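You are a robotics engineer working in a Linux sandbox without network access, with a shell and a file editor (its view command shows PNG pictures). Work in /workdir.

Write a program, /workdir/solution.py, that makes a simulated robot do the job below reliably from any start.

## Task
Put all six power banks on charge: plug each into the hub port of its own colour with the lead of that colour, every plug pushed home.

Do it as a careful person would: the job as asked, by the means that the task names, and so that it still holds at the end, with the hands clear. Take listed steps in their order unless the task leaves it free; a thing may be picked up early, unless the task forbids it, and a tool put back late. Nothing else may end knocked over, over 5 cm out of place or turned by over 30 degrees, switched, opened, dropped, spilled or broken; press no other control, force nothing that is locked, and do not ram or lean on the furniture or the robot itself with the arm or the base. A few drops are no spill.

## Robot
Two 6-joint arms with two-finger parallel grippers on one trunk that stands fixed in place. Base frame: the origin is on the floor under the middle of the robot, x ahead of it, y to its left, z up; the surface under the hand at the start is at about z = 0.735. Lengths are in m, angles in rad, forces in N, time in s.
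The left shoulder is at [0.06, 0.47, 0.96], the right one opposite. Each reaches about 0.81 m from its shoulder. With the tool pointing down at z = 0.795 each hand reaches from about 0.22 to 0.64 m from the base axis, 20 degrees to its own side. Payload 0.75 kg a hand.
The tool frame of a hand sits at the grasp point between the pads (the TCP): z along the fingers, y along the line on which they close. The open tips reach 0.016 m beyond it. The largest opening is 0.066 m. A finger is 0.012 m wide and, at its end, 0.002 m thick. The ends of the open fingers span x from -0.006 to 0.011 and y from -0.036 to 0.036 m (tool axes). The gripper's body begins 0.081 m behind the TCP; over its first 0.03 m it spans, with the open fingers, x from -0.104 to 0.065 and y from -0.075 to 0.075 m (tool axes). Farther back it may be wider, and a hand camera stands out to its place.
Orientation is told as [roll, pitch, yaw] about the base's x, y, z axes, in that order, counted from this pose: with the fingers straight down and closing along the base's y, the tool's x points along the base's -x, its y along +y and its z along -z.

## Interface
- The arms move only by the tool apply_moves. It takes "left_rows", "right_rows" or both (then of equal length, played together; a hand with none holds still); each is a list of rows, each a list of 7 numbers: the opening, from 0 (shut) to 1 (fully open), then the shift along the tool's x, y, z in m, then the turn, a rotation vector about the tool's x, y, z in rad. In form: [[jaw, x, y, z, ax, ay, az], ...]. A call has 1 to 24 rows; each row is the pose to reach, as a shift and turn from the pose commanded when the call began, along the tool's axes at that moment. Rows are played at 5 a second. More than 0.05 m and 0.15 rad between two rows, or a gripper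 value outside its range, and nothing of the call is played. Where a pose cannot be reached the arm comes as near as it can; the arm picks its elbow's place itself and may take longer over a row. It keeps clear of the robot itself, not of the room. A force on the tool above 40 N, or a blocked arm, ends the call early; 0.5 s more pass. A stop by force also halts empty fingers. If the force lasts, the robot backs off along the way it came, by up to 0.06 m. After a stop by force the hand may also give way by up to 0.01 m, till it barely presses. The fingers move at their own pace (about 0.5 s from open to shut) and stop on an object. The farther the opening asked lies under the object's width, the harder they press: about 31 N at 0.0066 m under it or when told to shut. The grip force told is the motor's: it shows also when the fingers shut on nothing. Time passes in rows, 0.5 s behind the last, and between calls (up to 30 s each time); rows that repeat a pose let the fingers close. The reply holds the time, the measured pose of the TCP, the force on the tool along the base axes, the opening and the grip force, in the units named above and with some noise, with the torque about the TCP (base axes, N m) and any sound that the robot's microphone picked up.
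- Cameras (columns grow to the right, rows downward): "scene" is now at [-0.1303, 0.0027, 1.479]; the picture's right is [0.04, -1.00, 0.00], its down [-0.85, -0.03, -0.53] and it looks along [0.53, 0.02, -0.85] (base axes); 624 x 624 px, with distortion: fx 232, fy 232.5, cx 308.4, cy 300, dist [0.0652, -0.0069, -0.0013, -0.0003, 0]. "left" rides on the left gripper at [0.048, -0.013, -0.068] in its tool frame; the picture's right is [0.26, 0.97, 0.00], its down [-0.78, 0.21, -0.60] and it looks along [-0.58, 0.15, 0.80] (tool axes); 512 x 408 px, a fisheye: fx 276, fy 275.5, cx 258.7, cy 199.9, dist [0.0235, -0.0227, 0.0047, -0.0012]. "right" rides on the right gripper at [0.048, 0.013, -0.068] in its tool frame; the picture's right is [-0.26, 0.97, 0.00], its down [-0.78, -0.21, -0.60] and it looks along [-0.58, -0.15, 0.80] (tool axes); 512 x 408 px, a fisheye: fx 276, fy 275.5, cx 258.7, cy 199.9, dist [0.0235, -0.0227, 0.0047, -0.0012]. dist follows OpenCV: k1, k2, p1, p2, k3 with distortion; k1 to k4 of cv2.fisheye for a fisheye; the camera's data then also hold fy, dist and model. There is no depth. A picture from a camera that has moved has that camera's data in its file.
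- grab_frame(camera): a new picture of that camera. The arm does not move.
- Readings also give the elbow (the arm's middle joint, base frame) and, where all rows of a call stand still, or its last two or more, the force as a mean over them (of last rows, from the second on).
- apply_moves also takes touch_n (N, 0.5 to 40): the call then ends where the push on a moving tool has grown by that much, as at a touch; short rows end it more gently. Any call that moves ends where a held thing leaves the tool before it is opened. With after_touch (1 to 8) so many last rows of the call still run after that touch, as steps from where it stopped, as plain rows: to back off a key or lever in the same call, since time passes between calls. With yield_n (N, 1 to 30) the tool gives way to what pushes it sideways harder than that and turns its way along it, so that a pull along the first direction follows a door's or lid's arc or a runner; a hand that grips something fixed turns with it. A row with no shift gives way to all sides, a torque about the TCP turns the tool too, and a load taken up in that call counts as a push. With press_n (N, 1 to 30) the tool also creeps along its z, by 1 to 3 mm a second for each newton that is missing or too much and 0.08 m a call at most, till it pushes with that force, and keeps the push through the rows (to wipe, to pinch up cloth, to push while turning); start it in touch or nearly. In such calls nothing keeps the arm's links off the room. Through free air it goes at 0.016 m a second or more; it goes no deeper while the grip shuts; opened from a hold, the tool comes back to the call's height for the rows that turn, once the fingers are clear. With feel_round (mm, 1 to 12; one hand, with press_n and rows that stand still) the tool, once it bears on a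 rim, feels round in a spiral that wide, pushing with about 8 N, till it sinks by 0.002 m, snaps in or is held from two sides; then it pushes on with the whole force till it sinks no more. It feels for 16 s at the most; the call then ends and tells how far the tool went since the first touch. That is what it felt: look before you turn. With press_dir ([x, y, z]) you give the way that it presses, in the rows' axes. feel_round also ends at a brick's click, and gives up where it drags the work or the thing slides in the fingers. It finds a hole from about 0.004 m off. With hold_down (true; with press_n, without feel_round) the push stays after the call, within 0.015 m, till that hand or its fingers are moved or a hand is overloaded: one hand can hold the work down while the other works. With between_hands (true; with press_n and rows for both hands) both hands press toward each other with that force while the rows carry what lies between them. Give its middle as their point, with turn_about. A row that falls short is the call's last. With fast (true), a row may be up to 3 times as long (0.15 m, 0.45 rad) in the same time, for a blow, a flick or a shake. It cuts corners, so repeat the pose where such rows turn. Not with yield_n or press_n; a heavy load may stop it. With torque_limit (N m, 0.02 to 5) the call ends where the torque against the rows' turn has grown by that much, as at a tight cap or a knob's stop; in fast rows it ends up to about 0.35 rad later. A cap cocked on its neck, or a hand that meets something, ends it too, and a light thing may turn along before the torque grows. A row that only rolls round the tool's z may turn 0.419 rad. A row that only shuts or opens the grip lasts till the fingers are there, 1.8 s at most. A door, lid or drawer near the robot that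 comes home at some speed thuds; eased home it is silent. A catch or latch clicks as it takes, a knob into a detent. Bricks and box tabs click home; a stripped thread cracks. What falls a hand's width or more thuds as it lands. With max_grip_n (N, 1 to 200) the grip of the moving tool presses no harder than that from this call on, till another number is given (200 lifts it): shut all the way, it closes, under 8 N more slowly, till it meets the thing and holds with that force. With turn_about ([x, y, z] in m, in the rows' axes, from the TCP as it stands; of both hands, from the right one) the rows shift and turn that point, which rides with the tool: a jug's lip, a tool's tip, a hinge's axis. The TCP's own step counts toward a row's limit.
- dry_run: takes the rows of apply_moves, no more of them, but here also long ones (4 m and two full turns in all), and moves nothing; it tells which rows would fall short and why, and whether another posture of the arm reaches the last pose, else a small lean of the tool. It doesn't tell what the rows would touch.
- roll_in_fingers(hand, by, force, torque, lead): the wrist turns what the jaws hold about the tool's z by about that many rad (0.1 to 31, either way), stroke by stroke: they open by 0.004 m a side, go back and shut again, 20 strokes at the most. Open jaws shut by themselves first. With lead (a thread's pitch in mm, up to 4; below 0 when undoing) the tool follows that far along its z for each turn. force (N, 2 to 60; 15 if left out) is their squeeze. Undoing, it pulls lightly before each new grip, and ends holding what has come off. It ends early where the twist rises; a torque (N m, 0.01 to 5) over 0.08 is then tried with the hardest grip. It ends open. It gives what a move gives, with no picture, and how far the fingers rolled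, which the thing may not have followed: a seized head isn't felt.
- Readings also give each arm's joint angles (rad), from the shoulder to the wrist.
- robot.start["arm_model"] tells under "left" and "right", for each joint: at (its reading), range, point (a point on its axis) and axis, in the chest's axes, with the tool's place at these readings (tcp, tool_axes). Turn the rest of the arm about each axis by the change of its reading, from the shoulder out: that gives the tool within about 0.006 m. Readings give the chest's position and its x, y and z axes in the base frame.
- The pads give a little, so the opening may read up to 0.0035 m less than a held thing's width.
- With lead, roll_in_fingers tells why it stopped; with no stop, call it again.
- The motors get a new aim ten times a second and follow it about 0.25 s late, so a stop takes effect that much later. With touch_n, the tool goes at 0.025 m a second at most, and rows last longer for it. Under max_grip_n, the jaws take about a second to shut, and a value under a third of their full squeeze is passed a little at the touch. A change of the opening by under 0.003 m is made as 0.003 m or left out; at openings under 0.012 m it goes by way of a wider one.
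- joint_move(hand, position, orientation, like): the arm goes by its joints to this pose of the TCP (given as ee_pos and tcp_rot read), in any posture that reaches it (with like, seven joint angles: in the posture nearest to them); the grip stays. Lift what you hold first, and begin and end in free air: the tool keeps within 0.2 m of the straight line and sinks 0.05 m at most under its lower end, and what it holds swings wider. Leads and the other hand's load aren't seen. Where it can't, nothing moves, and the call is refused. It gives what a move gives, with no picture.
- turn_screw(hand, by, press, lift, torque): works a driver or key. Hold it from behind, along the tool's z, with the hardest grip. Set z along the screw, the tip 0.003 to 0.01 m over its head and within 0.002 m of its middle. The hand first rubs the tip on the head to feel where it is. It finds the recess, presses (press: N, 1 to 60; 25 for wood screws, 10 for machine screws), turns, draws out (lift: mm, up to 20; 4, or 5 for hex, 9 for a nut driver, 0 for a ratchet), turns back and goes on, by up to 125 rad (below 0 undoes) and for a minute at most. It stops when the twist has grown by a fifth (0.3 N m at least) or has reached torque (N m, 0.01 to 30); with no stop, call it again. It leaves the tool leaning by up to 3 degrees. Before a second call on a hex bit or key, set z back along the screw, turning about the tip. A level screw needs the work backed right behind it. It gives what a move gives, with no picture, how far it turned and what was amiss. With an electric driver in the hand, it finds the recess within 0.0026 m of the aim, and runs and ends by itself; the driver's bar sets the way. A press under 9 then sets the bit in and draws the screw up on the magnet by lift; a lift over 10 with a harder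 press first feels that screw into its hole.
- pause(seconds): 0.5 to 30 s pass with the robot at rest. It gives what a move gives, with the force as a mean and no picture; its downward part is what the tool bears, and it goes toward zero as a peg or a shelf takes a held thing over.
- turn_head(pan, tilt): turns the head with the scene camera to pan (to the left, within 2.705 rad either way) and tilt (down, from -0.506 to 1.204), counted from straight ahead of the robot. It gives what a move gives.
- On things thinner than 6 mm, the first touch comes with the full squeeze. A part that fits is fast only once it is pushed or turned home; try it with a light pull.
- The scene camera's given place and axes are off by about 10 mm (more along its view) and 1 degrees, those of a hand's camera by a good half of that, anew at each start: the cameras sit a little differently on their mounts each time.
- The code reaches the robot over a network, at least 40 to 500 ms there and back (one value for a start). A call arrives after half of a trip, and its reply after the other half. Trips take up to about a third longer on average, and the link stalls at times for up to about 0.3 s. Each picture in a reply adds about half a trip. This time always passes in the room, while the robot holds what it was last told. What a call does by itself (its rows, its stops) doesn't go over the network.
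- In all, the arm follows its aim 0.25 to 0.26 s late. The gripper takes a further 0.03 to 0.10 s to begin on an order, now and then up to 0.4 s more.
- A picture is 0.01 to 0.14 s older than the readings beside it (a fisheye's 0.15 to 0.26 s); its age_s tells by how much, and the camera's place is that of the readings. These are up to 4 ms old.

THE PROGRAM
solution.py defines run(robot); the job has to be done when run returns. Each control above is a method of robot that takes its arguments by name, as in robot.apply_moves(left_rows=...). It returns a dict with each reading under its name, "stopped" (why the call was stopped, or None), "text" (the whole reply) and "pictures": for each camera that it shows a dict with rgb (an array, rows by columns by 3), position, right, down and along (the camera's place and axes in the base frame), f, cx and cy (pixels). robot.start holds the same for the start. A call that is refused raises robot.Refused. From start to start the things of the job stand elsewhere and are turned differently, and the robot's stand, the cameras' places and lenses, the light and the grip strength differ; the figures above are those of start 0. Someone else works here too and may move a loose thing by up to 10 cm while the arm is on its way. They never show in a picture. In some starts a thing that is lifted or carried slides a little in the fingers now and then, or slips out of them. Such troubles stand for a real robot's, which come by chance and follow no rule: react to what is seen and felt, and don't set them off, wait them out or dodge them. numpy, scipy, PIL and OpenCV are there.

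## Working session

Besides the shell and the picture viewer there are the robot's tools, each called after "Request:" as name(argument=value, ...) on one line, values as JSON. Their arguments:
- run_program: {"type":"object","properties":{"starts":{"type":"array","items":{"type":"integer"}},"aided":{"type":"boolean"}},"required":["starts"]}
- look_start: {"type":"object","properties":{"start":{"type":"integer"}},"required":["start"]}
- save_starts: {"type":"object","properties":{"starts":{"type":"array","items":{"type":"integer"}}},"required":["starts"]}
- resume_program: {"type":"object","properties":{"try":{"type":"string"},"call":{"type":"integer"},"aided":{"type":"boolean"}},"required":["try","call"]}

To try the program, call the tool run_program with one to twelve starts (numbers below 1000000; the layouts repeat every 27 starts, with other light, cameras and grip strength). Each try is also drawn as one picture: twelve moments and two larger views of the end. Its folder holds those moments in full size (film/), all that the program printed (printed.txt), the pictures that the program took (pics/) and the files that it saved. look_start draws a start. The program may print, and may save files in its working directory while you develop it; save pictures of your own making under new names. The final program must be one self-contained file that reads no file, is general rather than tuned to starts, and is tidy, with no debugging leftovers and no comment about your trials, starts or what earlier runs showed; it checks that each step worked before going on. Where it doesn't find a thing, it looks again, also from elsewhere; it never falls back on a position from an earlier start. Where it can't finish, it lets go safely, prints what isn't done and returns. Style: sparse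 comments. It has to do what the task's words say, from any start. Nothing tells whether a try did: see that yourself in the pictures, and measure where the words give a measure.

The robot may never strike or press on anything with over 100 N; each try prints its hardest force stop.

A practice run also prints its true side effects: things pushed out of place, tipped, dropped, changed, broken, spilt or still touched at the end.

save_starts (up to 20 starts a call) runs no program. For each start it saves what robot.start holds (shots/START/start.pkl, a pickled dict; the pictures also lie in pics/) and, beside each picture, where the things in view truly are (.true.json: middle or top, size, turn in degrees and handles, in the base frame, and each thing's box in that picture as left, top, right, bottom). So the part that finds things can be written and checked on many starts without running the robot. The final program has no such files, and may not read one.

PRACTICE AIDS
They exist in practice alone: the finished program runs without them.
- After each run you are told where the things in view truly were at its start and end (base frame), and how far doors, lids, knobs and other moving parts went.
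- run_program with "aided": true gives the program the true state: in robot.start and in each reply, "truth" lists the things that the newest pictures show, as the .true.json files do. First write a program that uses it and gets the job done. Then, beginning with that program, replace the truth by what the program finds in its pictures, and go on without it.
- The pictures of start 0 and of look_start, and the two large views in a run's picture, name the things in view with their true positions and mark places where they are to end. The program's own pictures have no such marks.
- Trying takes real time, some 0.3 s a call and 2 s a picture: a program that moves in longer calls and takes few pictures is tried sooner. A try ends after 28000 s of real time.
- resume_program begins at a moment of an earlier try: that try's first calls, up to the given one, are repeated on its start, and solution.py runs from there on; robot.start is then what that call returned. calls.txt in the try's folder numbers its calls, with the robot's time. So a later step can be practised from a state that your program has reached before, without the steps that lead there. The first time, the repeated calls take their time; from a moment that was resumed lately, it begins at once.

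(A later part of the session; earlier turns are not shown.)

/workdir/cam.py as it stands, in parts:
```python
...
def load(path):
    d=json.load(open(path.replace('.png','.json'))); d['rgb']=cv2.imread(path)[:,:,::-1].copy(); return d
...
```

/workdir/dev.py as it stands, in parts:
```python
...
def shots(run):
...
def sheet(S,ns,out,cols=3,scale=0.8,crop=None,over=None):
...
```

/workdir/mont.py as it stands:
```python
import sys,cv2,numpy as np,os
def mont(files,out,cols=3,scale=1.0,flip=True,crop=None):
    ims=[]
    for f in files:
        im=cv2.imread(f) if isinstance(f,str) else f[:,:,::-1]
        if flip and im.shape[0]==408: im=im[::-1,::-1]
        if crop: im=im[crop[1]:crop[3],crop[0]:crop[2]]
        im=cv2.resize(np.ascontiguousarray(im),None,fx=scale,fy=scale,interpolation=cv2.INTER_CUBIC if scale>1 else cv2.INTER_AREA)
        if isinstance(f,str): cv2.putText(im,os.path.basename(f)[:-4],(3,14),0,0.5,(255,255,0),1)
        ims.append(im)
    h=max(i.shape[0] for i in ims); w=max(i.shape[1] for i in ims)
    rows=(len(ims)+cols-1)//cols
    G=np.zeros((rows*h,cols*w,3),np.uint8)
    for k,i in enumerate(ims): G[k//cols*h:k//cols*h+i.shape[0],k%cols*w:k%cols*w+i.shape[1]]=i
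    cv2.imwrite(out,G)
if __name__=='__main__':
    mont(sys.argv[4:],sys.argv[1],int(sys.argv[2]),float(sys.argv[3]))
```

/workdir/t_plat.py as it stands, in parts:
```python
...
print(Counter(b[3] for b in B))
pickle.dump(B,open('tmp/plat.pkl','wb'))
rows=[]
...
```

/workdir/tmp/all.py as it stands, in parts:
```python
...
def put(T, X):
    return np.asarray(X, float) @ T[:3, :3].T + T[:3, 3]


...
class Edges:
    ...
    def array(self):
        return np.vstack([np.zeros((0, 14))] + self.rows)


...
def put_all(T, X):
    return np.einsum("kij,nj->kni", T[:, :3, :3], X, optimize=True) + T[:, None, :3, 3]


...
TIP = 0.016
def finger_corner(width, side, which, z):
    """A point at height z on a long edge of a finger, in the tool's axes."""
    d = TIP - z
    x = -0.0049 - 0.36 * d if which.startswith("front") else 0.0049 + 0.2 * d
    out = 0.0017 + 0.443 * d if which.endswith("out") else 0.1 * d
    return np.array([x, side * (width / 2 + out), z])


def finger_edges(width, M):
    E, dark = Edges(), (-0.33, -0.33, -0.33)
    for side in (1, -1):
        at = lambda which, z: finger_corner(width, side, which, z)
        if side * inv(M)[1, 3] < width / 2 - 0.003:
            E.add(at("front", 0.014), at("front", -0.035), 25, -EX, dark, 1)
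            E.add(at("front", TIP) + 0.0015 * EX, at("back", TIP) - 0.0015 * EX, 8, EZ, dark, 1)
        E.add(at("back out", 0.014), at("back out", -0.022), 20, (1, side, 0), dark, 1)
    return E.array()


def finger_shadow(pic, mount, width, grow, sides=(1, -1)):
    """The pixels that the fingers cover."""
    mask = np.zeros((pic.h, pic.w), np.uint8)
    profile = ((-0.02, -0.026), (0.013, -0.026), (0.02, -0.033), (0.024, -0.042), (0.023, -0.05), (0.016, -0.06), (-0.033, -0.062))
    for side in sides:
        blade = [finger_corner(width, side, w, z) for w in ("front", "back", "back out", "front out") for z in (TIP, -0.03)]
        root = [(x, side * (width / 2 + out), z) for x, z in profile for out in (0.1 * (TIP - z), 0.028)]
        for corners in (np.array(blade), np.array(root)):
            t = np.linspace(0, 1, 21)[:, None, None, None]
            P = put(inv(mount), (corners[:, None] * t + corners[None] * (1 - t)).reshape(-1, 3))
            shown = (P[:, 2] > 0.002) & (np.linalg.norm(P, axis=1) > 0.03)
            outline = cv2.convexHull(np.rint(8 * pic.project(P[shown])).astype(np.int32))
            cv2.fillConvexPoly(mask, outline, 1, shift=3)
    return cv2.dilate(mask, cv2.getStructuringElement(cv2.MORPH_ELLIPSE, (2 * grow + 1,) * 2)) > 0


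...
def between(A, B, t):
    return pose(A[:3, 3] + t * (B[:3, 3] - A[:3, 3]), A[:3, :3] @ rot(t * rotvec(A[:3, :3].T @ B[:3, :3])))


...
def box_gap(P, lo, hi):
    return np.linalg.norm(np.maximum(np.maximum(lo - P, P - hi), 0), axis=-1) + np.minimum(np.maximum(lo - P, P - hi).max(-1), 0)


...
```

```bash
cd /workdir; cat > t_plat2.py <<'EOF'
from dev import *
from scipy.optimize import least_squares
B=pickle.load(open('tmp/plat.pkl','rb'))
np.set_printoptions(precision=1)
data=[]
for d,A,C,s in B:
    T=between(A,C,0.5); data.append((T,d['w'],1 if d['hand']=='left' else -1,d['down']))
def grid(lo,hi,n): return np.stack(np.meshgrid(*(np.linspace(a,b,k) for a,b,k in zip(lo,hi,n))),-1).reshape(-1,3)
names='X Zt Zb m rx0 rx1 ry rz0 rz1 bx0 bx1 by bz0 bz1 sx sy sz0 sz1 cx cy0 cy1 cz0 cz1 wx wy'.split()
x0=np.array([0.183,0.838,0.80,0.012,-0.025,0.024,0.028,-0.06,-0.035,-0.02,0.02,0.075,-0.10,-0.081,-0.104,0.025,-0.12,-0.081,0.065,-0.03,0.005,-0.085,-0.06,0.03,0.03])
def parts(p,w,side):
    v=dict(zip(names,p))
    f=np.array([finger_corner(w,s,wh,z) for s in (1,-1) for wh in ("front","back","front out","back out") for z in np.linspace(TIP,-0.03,9)])
    roots=grid((v['rx0'],-w/2-v['ry'],v['rz0']),(v['rx1'],w/2+v['ry'],v['rz1']),(4,4,4))
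    bar=grid((v['bx0'],-v['by'],v['bz0']),(v['bx1'],v['by'],v['bz1']),(4,13,4))
    spine=grid((v['sx'],-v['sy'],v['sz0']),(0,v['sy'],v['sz1']),(9,4,4))
    cam=grid((0.03,v['cy0'],v['cz0']),(v['cx'],v['cy1'],v['cz1']),(4,4,4))*(1,side,1)
    wrist=grid((-v['wx'],-v['wy'],-0.2),(v['wx'],v['wy'],-0.081),(4,4,12))
    return f,roots,bar,spine,cam,wrist
use=[d for d in data if not (0.3<abs(d[0][1,3])<0.64 and d[0][2,3]>0.85) and abs(d[0][1,3])<0.58]
Ts=np.array([d[0] for d in use]); down=np.array([d[3] for d in use]); groups={}
for k,d in enumerate(use): groups.setdefault((d[1],d[2]),[]).append(k)
def res(p,which=False):
    X,Zt,Zb,m=p[:4]; G=np.zeros((len(use),6))
    for (w,side),ks in groups.items():
        for j,P in enumerate(parts(p,w,side)):
            Q=put_all(Ts[ks],P); x,z=Q[...,0],Q[...,2]
            dz=np.maximum(np.maximum(z-Zt,Zb-z),0); h=x-X-np.sqrt(np.maximum(m*m-dz*dz,0))+8*np.maximum(dz-m,0)
            dx=np.maximum(x-X,0); v=z-Zt-np.sqrt(np.maximum(m*m-dx*dx,0))+8*np.maximum(dx-m,0)
            G[ks,j]=np.where(down[ks,None],v,h).min(1)
    return (G.min(1)*1e3,G.argmin(1)) if which else np.r_[G.min(1)*1e3,(p-x0)*1e3/8]
r=least_squares(res,x0,loss='soft_l1',f_scale=3,x_scale=0.01,max_nfev=60,diff_step=1e-3)
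print({n:round(float(v)*1e3,1) for n,v in zip(names,r.x)})
e,W=res(r.x,True)
for k in range(6): 
    if (W==k).any(): print(k,(W==k).sum(),np.percentile(e[W==k],[0,5,25,50,75,95,100]))
for k in np.argsort(-abs(e))[:15]: T,w,side,dn=use[k]; print('%.0f'%e[k],W[k],w,side,dn,T[:3,3]*1e3,T[:3,2],T[:3,0])
pickle.dump(r.x,open('tmp/platx.pkl','wb'))
print('near base')
for T,w,side,dn in data:
    if 0.3<abs(T[1,3])<0.64 and T[2,3]>0.862:
        P=np.vstack([put(T,Q) for Q in parts(r.x,w,side)]); P[:,1]*=side
        print(side,dn,T[:3,3]*1e3,'minx at z<.9,.95,1.0,1.1',np.array([P[(P[:,2]<z),0].min(initial=1) for z in (.9,.95,1.0,1.1)])*1e3,'r',np.array([np.hypot(*(P[(P[:,2]<z),:2]-(0.06,0.47)).T).min(initial=1) for z in (.9,.95,1.0,1.1)])*1e3)
EOF
time python3 t_plat2.py
```

```text
{'X': 188.9, 'Zt': 834.3, 'Zb': 805.2, 'm': -0.4, 'rx0': -4.6, 'rx1': 13.3, 'ry': 39.2, 'rz0': -62.6, 'rz1': -35.4, 'bx0': -15.1, 'bx1': 9.9, 'by': 60.6, 'bz0': -96.7, 'bz1': -72.8, 'sx': -96.5, 'sy': 6.7, 'sz0': -119.8, 'sz1': -56.0, 'cx': 35.0, 'cy0': -26.3, 'cy1': 22.5, 'cz0': -104.7, 'cz1': -61.8, 'wx': 19.2, 'wy': 33.3}
0 302 [-44.5 -15.4  -5.3   0.6   6.9  16.4  35.1]
1 117 [-19.9 -15.4  -7.5  -0.7   3.9   9.9  18.6]
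2 34 [-7.9 -4.1 -1.9 -0.3  1.7  5.   6.1]
3 6 [-15.7 -14.   -7.9  -2.2   1.9  10.5  13.2]
4 45 [-25.8 -15.4  -6.8  -1.1   3.5  13.6  13.9]
-44 0 0.024 -1 False [157.9 -98.2 843.2] [-0.2 -0.  -1. ] [-0.6  0.8  0.1]
-35 0 0.024 1 False [165.5 108.5 846. ] [-0.   0.2 -1. ] [0.3 0.9 0.2]
-35 0 0.04 1 False [161.5 112.5 846.8] [ 0.2  0.3 -0.9] [-0.9 -0.4 -0.3]
35 0 0.004 1 True [213.6 394.6 839.6] [-0.1 -0.4 -0.9] [-0.3  0.9 -0.4]
29 0 0.004 1 False [226.3 401.8 839.2] [-0.1 -0.7 -0.7] [-0.4  0.7 -0.6]
-28 0 0.004 -1 False [170.9  85.9 823.2] [-0.4  0.7 -0.7] [-0.4 -0.7 -0.5]
-28 0 0.04 1 True [165.4 252.8 828.1] [-0.4  0.4 -0.8] [-0.1 -0.9 -0.4]
-28 0 0.04 -1 True [ 167.8 -366.7  828.8] [-0.5  0.2 -0.9] [0.2 1.  0.1]
27 0 0.004 -1 False [ 203.3 -294.7  852.5] [ 0.1  0.  -1. ] [ 0.5 -0.9  0. ]
27 0 0.004 1 True [206.6 419.9 848.1] [-0.   0.6 -0.8] [-0.5 -0.7 -0.5]
-26 4 0.004 1 False [203.2 111.  774.6] [ 0.1 -0.  -1. ] [-1.   0.  -0.1]
25 0 0.004 -1 False [ 224.3 -481.9  833.2] [ 0.  -0.1 -1. ] [ 0.2 -1.   0.1]
-24 0 0.04 1 True [215.9 382.9 810.3] [-0.3  0.1 -1. ] [ 0.3  1.  -0. ]
23 0 0.004 1 False [217.  533.6 840.6] [-0.1  0.3 -0.9] [ 0.1 -0.9 -0.3]
20 0 0.004 -1 False [ 224.9 -447.6  819.4] [ 0.  -0.3 -1. ] [-0.  -1.   0.3]
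near base
1 True [189.6 402.6 880.6] minx at z<.9,.95,1.0,1.1 [172.  150.5 150.2 150.2] r [128.6 108.8  98.9  98.9]
1 True [207.9 503.7 868.9] minx at z<.9,.95,1.0,1.1 [170.8 150.5 147.7 147.7] r [115.9  96.4  90.3  90.3]
1 True [128.9 366.9 918.9] minx at z<.9,.95,1.0,1.1 [1000.    74.8   52.4   24.6] r [1000.    72.2   69.4   69.4]
1 True [148.  586.8 888.2] minx at z<.9,.95,1.0,1.1 [127.7 100.8  88.3  88.3] r [135.3 124.9 123.9 123.9]
1 True [153.3 422.1 920.6] minx at z<.9,.95,1.0,1.1 [1000.   141.5  129.5  129.5] r [1000.    92.2   79.8   79.8]
-1 True [ 160.  -491.   949.8] minx at z<.9,.95,1.0,1.1 [1000.   141.1  113.7  108.8] r [1000.    83.2   63.4   61.8]
-1 True [ 185.4 -562.5  880.8] minx at z<.9,.95,1.0,1.1 [158.2 114.9 111.5 111.5] r [134.2  90.7  89.8  89.8]
1 True [206.1 484.6 869.3] minx at z<.9,.95,1.0,1.1 [178.9 167.1 167.1 167.1] r [120.2 109.2 109.2 109.2]
1 True [139.7 539.4 940.8] minx at z<.9,.95,1.0,1.1 [1000.   129.3  128.   114. ] r [1000.    79.1   69.3   69.3]
-1 True [ 147.7 -422.5  929.4] minx at z<.9,.95,1.0,1.1 [1000.   131.7  131.7  131.7] r [1000.    79.9   73.2   73.2]
-1 True [ 126.1 -444.3  959.4] minx at z<.9,.95,1.0,1.1 [1000.   101.3   78.    78. ] r [1000.    48.    44.8   44.8]
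1 True [193.3 525.6 916.7] minx at z<.9,.95,1.0,1.1 [1000.   120.5   96.1   61.4] r [1000.    93.1   70.5   70.5]
-1 True [ 136.1 -626.8  867.1] minx at z<.9,.95,1.0,1.1 [114.8 114.8 114.8 114.8] r [160.2 160.2 160.2 160.2]
1 True [196.  537.7 879.2] minx at z<.9,.95,1.0,1.1 [175.6 163.5 163.5 163.5] r [132.1 123.  123.  123. ]
-1 True [ 181.9 -441.6  898.1] minx at z<.9,.95,1.0,1.1 [154.7 154.7 150.5 150.5] r [97.8 97.8 97.5 97.5]
1 True [165.  543.3 947.1] minx at z<.9,.95,1.0,1.1 [1000.   151.2  118.8  108.7] r [1000.   109.9   61.4   50.2]
1 True [201.3 531.2 867.7] minx at z<.9,.95,1.0,1.1 [163.4 148.1 148.1 148.1] r [125.7 118.2 118.2 118.2]
-1 True [ 166.8 -510.3  928.4] minx at z<.9,.95,1.0,1.1 [1000.   133.2  112.4  112.4] r [1000.    82.6   66.5   66.5]
-1 True [ 202.8 -437.6  880.1] minx at z<.9,.95,1.0,1.1 [187.5 168.9 160.4 160.4] r [131.2 116.5 116.5 116.5]
1 True [168.  429.6 920. ] minx at z<.9,.95,1.0,1.1 [1000.   144.6  130.7  130.7] r [1000.    95.9   89.9   89.9]
-1 True [ 160.9 -394.7  900.1] minx at z<.9,.95,1.0,1.1 [146.6 142.5 140.6 140.6] r [114.1 114.1 104.4 104.4]
-1 True [ 200.  -532.9  867.1] minx at z<.9,.95,1.0,1.1 [171.5 157.6 157.6 157.6] r [126.4 126.4 126.4 126.4]
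-1 True [ 162.4 -476.2  930.3] minx at z<.9,.95,1.0,1.1 [1000.   144.2  117.   117. ] r [1000.    84.2   79.2   68. ]
-1 True [ 134.8 -311.6  866.1] minx at z<.9,.95,1.0,1.1 [ 50.8  17.3 -27.4 -27.4] r [102.2  82.4  82.4  82.4]
1 True [185.7 424.6 900.4] minx at z<.9,.95,1.0,1.1 [175.6 155.1 147.  147. ] r [122.1 103.4  92.3  92.3]
1 True [190.4 408.9 886.8] minx at z<.9,.95,1.0,1.1 [161.2 143.7 143.7 143.7] r [108.3  85.8  85.8  85.8]
-1 True [ 170.  -376.1  877.1] minx at z<.9,.95,1.0,1.1 [139.1 122.  122.  122. ] r [115.2  84.3  84.   84. ]
real	0m8.857s
user	0m9.737s
sys	0m1.062s
```

```bash
cd /workdir; cat > t_plat3.py <<'EOF'
from dev import *
from scipy.optimize import least_squares
B=pickle.load(open('tmp/plat.pkl','rb'))
np.set_printoptions(precision=1)
data=[(between(C,A,min(1,(s-0.002)/0.01)),d['w'],1 if d['hand']=='left' else -1,d['down']) for d,A,C,s in B]
use=[d for d in data if abs(d[0][1,3])<0.33]
Ts=np.array([d[0] for d in use]); side=np.array([d[2] for d in use]); W=np.array([d[1] for d in use])
def gaps(p,Ts,side,W):
    X,Zt,Zb=p[:3]; S=p[3:].reshape(-1,4); G=[]
    for k,(x,y,z,r) in enumerate(S):
        sy=(1,-1) if k<NS else (side,)
        g=[]
        for s in sy:
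            c=np.c_[np.full(len(Ts),x),s*(y+0*W),np.full(len(Ts),z)]
            Q=np.einsum('nij,nj->ni',Ts[:,:3,:3],c)+Ts[:,:3,3]
            g.append(box_gap(Q,(-1,-1,Zb),(X,1,Zt))-r)
        G.append(np.min(g,0))
    return np.array(G).T
NS=6
S0=np.array([(0,0.02,0.008,0.015),(0,0.03,-0.015,0.02),(0,0.035,-0.045,0.03),(0,0.055,-0.09,0.03),(-0.085,0.0,-0.1,0.03),(0,0,-0.14,0.04),(0.045,-0.013,-0.08,0.03)])
x0=np.r_[0.183,0.838,0.70,S0.ravel()]
res=lambda p:np.r_[gaps(p,Ts,side,W).min(1)*1e3,(p-x0)*1e3/10]
r=least_squares(res,x0,loss='soft_l1',f_scale=2,x_scale=0.01,max_nfev=200)
print(r.x[:3]*1e3); print(r.x[3:].reshape(-1,4)*1e3)
G=gaps(r.x,Ts,side,W)*1e3; e=G.min(1); K=G.argmin(1)
for k in range(len(S0)):
    if (K==k).any(): print(k,(K==k).sum(),np.percentile(e[K==k],[0,5,25,50,75,95,100]))
for w in (0.004,0.024,0.04): print(w,np.percentile(e[W==w],[0,5,25,50,75,95,100]))
for k in np.argsort(-abs(e))[:10]: T,w,sd,dn=use[k]; print('%.0f'%e[k],K[k],w,sd,dn,T[:3,3]*1e3,T[:3,2],T[:3,0])
A=np.array([d[0] for d in data]); ea=gaps(r.x,A,np.array([d[2] for d in data]),np.array([d[1] for d in data])).min(1)*1e3
y=abs(A[:,1,3])
for lo in np.arange(0,0.7,0.05):
    m=(y>lo)&(y<lo+0.05)&(A[:,2,3]<0.86)
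    if m.any(): print('%.2f'%lo,m.sum(),np.percentile(ea[m],[0,25,50,75,100]))
EOF
time python3 t_plat3.py
```

```text
[170.4 829.1 700. ]
[[   4.6   33.5    9.7    9.2]
 [   0.8   34.1  -19.8   22.1]
 [   9.2   45.2  -51.2   23.5]
 [   3.5   59.5  -85.8   21.9]
 [ -84.8   -0.1 -100.1   29.7]
 [  -0.    -0.  -140.    40. ]
 [  53.2  -11.7  -82.1   12.7]]
0 152 [-5.9 -3.5 -1.1  0.   1.2  2.4 19.9]
1 68 [-4.8 -4.  -1.3  0.   1.   3.5  7. ]
2 80 [-6.9 -4.2 -1.6 -0.1  1.6  4.3 11.3]
3 20 [-3.6 -1.7 -0.9  0.2  0.8  1.7  2.5]
4 1 [-0.1 -0.1 -0.1 -0.1 -0.1 -0.1 -0.1]
6 19 [-2.4 -2.3 -0.7  0.   0.9  1.4  2.4]
0.004 [-6.9 -3.9 -0.8  0.1  1.4  3.1 11.3]
0.024 [-6.8 -3.8 -1.4  0.   1.   2.4  3.5]
0.04 [-5.9 -4.  -1.4 -0.1  1.1  3.2 19.9]
20 0 0.04 -1 True [ 134.8 -311.6  871.1] [ 0.7  0.2 -0.7] [-0.6 -0.3 -0.7]
11 2 0.004 -1 False [ 234.7 -272.7  772.8] [-0.  -0.1 -1. ] [ 0.6 -0.8  0.1]
9 2 0.04 1 False [225.9 112.9 759.7] [-0.2  0.1 -1. ] [ 0.5  0.8 -0. ]
7 1 0.004 1 True [234.7 200.9 812.2] [ 0.2  0.3 -1. ] [0.3 0.9 0.3]
-7 2 0.004 -1 True [217.8   8.6 799.6] [ 0.4  0.1 -0.9] [-0.9 -0.2 -0.4]
-7 2 0.024 1 False [229.8 245.9 776.4] [-0.1 -0.4 -0.9] [-0.   0.9 -0.4]
-6 0 0.04 -1 True [167.6  52.9 844.5] [ 0.4  0.2 -0.9] [-0.8 -0.4 -0.4]
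-5 0 0.024 -1 True [180.2  15.4 840.6] [ 0.1  0.2 -1. ] [-0.8 -0.5 -0.2]
-5 0 0.024 1 False [187.7  53.9 761.3] [-0.5  0.  -0.9] [-0.9 -0.2  0.5]
5 1 0.04 1 True [221.3 231.3 797.2] [-0.1  0.3 -1. ] [-0.7 -0.7 -0.2]
0.00 50 [-6.9 -1.6 -0.5  0.3  2.1]
0.05 56 [-5.9 -1.9 -0.5  0.5  4.3]
0.10 60 [-3.9 -2.  -0.3  1.   8.9]
0.15 50 [-4.2 -0.8 -0.   0.9  4.5]
0.20 55 [-6.8 -0.9  0.4  1.7  7. ]
0.25 52 [-4.  -0.1  0.7  1.5 11.3]
0.30 33 [-5.2  0.3  0.8  1.5  4.1]
0.35 43 [-4.4 -0.   2.4  5.5 18.6]
0.40 29 [-3.4  0.4  3.3  5.9 15.5]
0.45 35 [-4.4  1.5  3.8  7.2 21.3]
0.50 39 [-3.9  0.   1.6  4.3 15.8]
0.55 41 [-15.5  -0.4   2.    3.5   7.5]
0.60 37 [-40.7  -6.3  -2.7   3.3   7.2]
real	0m1.733s
user	0m2.729s
sys	0m0.104s
```

```bash
cd /workdir; python3 -c "
from dev import *
S=shots('032_start14')
ns=[n for n in S if 95<n<170 and S[n]['tag'] in ('glance','cord','tugged')]+[n for n in S if 805<n<821]
print(ns)
sheet(S,ns[:16],'tmp/a.png',4,0.7)
"; sed -n '/HOME wide red/,/HOME narrow red/p' runs/032_start14/printed.txt | cut -c1-200 | head -30
```

```text
[99, 143, 145, 147, 149, 151, 164, 168, 808, 811, 814, 816, 818, 820]
HOME wide red plug 139
[143]   saw narrow red plug 0.99 [394.1  12.6] -5
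[145][147][149][151]  cord from mate 53 [[-0.029, 0.155, 0.028], [-0.053, 0.155, 0.028], [-0.077, 0.161, 0.021], [-0.1, 0.168, 0.017], [-0.124, 0.174, 0.013], [-0.148, 0.171, 0.008], [-0.16, 0.152, 0.
TUG narrow red plug left 3 [-81.3 122.3  14. ] [  18.6 -179.    -0. ] by [-60.6  35.   16. ]
[153]  tug shift -1,-2 0.99 width 1.8 [-0.2  3.7  3.7] [-1.6  4.1 11.3]
[164]STEP narrow red plug 166
[168]   saw narrow red plug 0.98 [369.7 -14. ] -20
PLAN narrow red plug cost 0.01 left 0.45 False dock from [-37.1  99.8   4. ] [ 0.   0.  -6.3]
[170] mid 1.00 58 [371.7 -13.9 737.4] [  0.8   0.5 -19.7]
[172] near 0.98 53 [372.  -15.  738.4] [  1.5   0.1 -19.2] 0.7
 down [0.1 0.5 1.3] [-5.3  8.6  9. ]
[176] open 0.91 48 [-14.5   0.5  24.4] [   0.3 -153.4    0.9] width 0.0109 33.3
 carried [  5.4 -10.9  -6.4] 0.0109
[179]  entry p 29 0.78 s 182 0.99 hold [-14.3   0.3  23.2] 26.5 tip [-89.    1.    4.8] [0.1 0.  0.3]
[182]  brace right [ 90.  -42.   86.4] [-38.3 150.    8.8] [-0.7  4.   3.1] [-1.2  1.  20.9]
[185]  down  p 33 0.89 s 140 0.92 hold [-14.4   0.3  23.2] 25.7 tip [-20.1   3.7  -4. ] [ 0.5 -0.6  0.5]
[187]  al0   p 32 0.86 s 139 0.94 hold [-14.3   0.3  23.2] 26.4 tip [-8.6  1.  -0.9] [0.3 0.6 0.2]
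[189]  al1   p 30 0.81 s 89 0.96 hold [-14.3   0.3  23.2] 26.3 tip [-0.2 -0.5 -0.8] [-0.   0.1 -0.5]
   push 1.5 [1.7 0.7 0.1] F [-10.1   8.4   1. ]
   push 1.5 [ 2.   0.3 -0.3] F [-11.8   9.4   0.6]
   push 4.0 [ 3.2  0.2 -0.6] F [-14.8  10.    0.8]
   push 4.0 [ 3.3 -0.  -0.5] F [-15.6  10.3   0.7]
   push 7.0 [ 4.   0.1 -0.6] F [-15.1   7.3   1. ]
   push 9.5 [ 4.4 -0.4 -0.8] F [-23.1  11.4   1.5]
   push 12.0 [ 5.4 -0.  -0.7] F [-20.7   8.3   0.8]
   push 14.0 [ 6.2  0.4 -0.5] F [-24.2   9.8   1.7]
   push 16.0 [ 9.8  1.  -0.4] F [-27.1  10.2  -0.4] heard: snap
[205]  seat s 92 0.95 p 50 1.00 [ 0.6  0.2 -0. ] [0.1 0.1 0.1]
HOME narrow red plug 205
```

View /workdir/tmp/a.png

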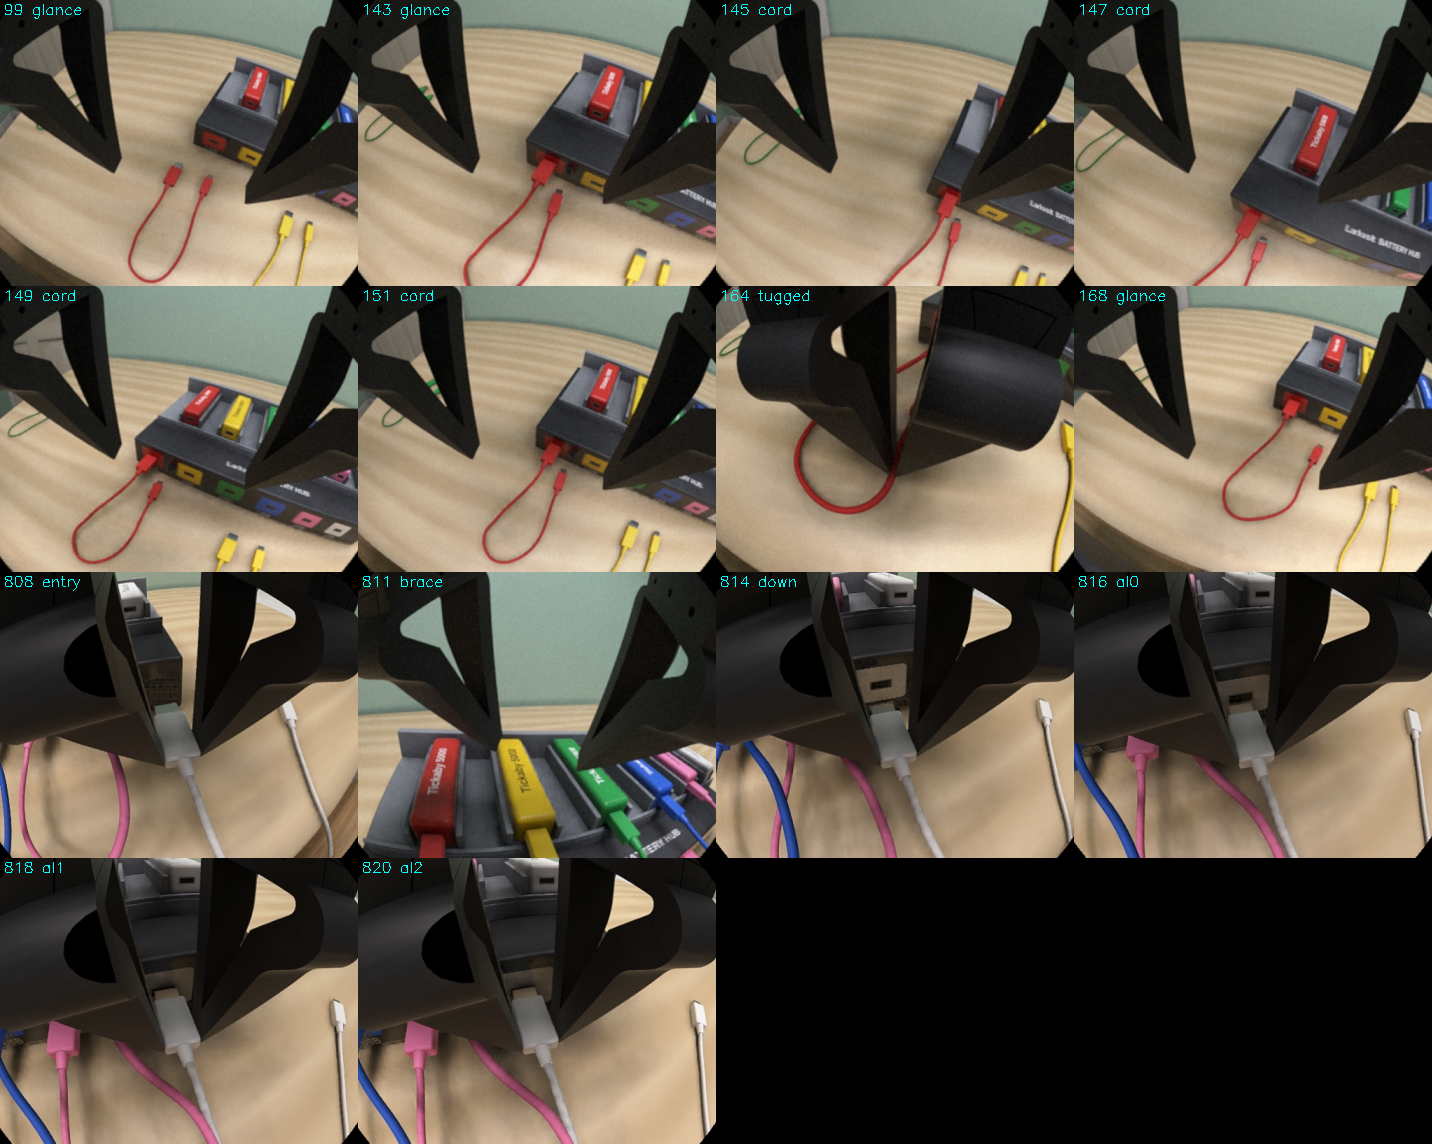

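```bash
cd /workdir; cat > t_plat4.py <<'EOF'
from dev import *
B=pickle.load(open('tmp/plat.pkl','rb'))
np.set_printoptions(precision=1)
data=[(between(C,A,min(1,(s-0.002)/0.01)),d['w'],1 if d['hand']=='left' else -1,d['down']) for d,A,C,s in B]
BALLS=np.array([(x,s*y,z,r) for s in (1,-1) for x,y,z,r in ((0.005,0.034,0.01,0.009),(0.001,0.034,-0.02,0.022),(0.009,0.045,-0.051,0.024),(0.004,0.06,-0.086,0.022),(0.053,0.012,-0.082,0.013),(-0.085,0,-0.1,0.03),(0,0,-0.14,0.04))])
A=np.array([d[0] for d in data]); Q=put_all(A,BALLS[:,:3])
g=(box_gap(Q,(-1,-1,0.6),(0.171,1,0.83))-BALLS[:,3]).min(1)*1e3
for R0,R1,z0,z1 in ((0.11,0.06,0.86,0.96),(0.12,0.06,0.85,0.96),(0.125,0.06,0.84,0.96),(0.115,0.05,0.85,0.95)):
    f=(np.hypot(Q[...,0]-0.06,abs(Q[...,1])-0.47)-np.interp(Q[...,2],(z0,z1),(R0,R1))-BALLS[:,3]).min(1)*1e3
    e=np.minimum(g,f); m=(abs(A[:,1,3])>0.33)&(abs(A[:,1,3])<0.6)
    print(R0,R1,np.percentile(e[m],[0,5,25,50,75,95,100]),'high',np.percentile(e[m&(A[:,2,3]>0.86)],[0,5,25,50,75,95,100]),'rest',np.percentile(e[~m],[0,5,25,50,75,95,100]))
EOF
python3 t_plat4.py; cat ed.py; grep -n "PLATFORM" src/*.py | cut -c1-170
```

```text
0.11 0.06 [-32.   -7.5  -3.   -0.3   2.1   6.6  12.3] high [-32.  -25.   -6.7   0.4   5.2   9.5  10.5] rest [-41.   -6.2  -2.7  -1.    0.2   2.7  10.2]
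0.12 0.06 [-32.  -13.2  -7.6  -2.3   0.6   4.2  12.3] high [-32.  -25.5  -8.1  -2.1   2.6   6.7   8.9] rest [-41.   -6.2  -2.7  -1.    0.2   2.7  10.2]
0.125 0.06 [-32.  -16.4  -9.6  -2.7   0.2   4.4  12.3] high [-32.  -25.5  -8.   -1.8   2.8   7.    8.9] rest [-41.   -6.2  -2.7  -1.    0.2   2.7  10.2]
0.115 0.05 [-22.   -7.9  -3.4  -0.2   2.6  11.   17.4] high [-22.  -14.8   4.6   7.1  10.9  13.5  15.4] rest [-41.   -5.9  -2.7  -1.    0.2   2.8  10.2]
def sub(f,a,b,cnt=1):
    f='/workdir/src/'+f+'.py'; s=open(f).read(); assert a in s,(f,a); open(f,'w').write(s.replace(a,b) if cnt==0 else s.replace(a,b,cnt))
def cut(f,a,b,new):
    f='/workdir/src/'+f+'.py'; s=open(f).read(); i=s.index(a); j=s.index(b,i) if b else len(s); open(f,'w').write(s[:i]+new+s[j:])
src/e_room.py:6:PLATFORM = ((-1, -1, 0.6), (0.183, 1, 0.838))
src/e_room.py:41:    return np.min(gaps + [box_gap(points, *PLATFORM).min(1), rest[..., 2].min(1) - TABLE], 0)
src/f_plan.py:185:    ok &= (abs(points[..., 1] - room.station[1, 3]).max(1) < 0.5) & (points[..., 0].min(1) > PLATFORM[1][0] - 0.025)
src/f_plan.py:246:    cost += 30 * np.maximum(max(room.edge, PLATFORM[1][0] + 0.07) - bends[:, 0], 0) + ((pulls - np.outer(pulls @ along, along)) ** 2).sum(1) * 300
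src/g_job.py:169:            edges.append(xs[1:-3][sharp].max(initial=PLATFORM[1][0] + 0.01))
```

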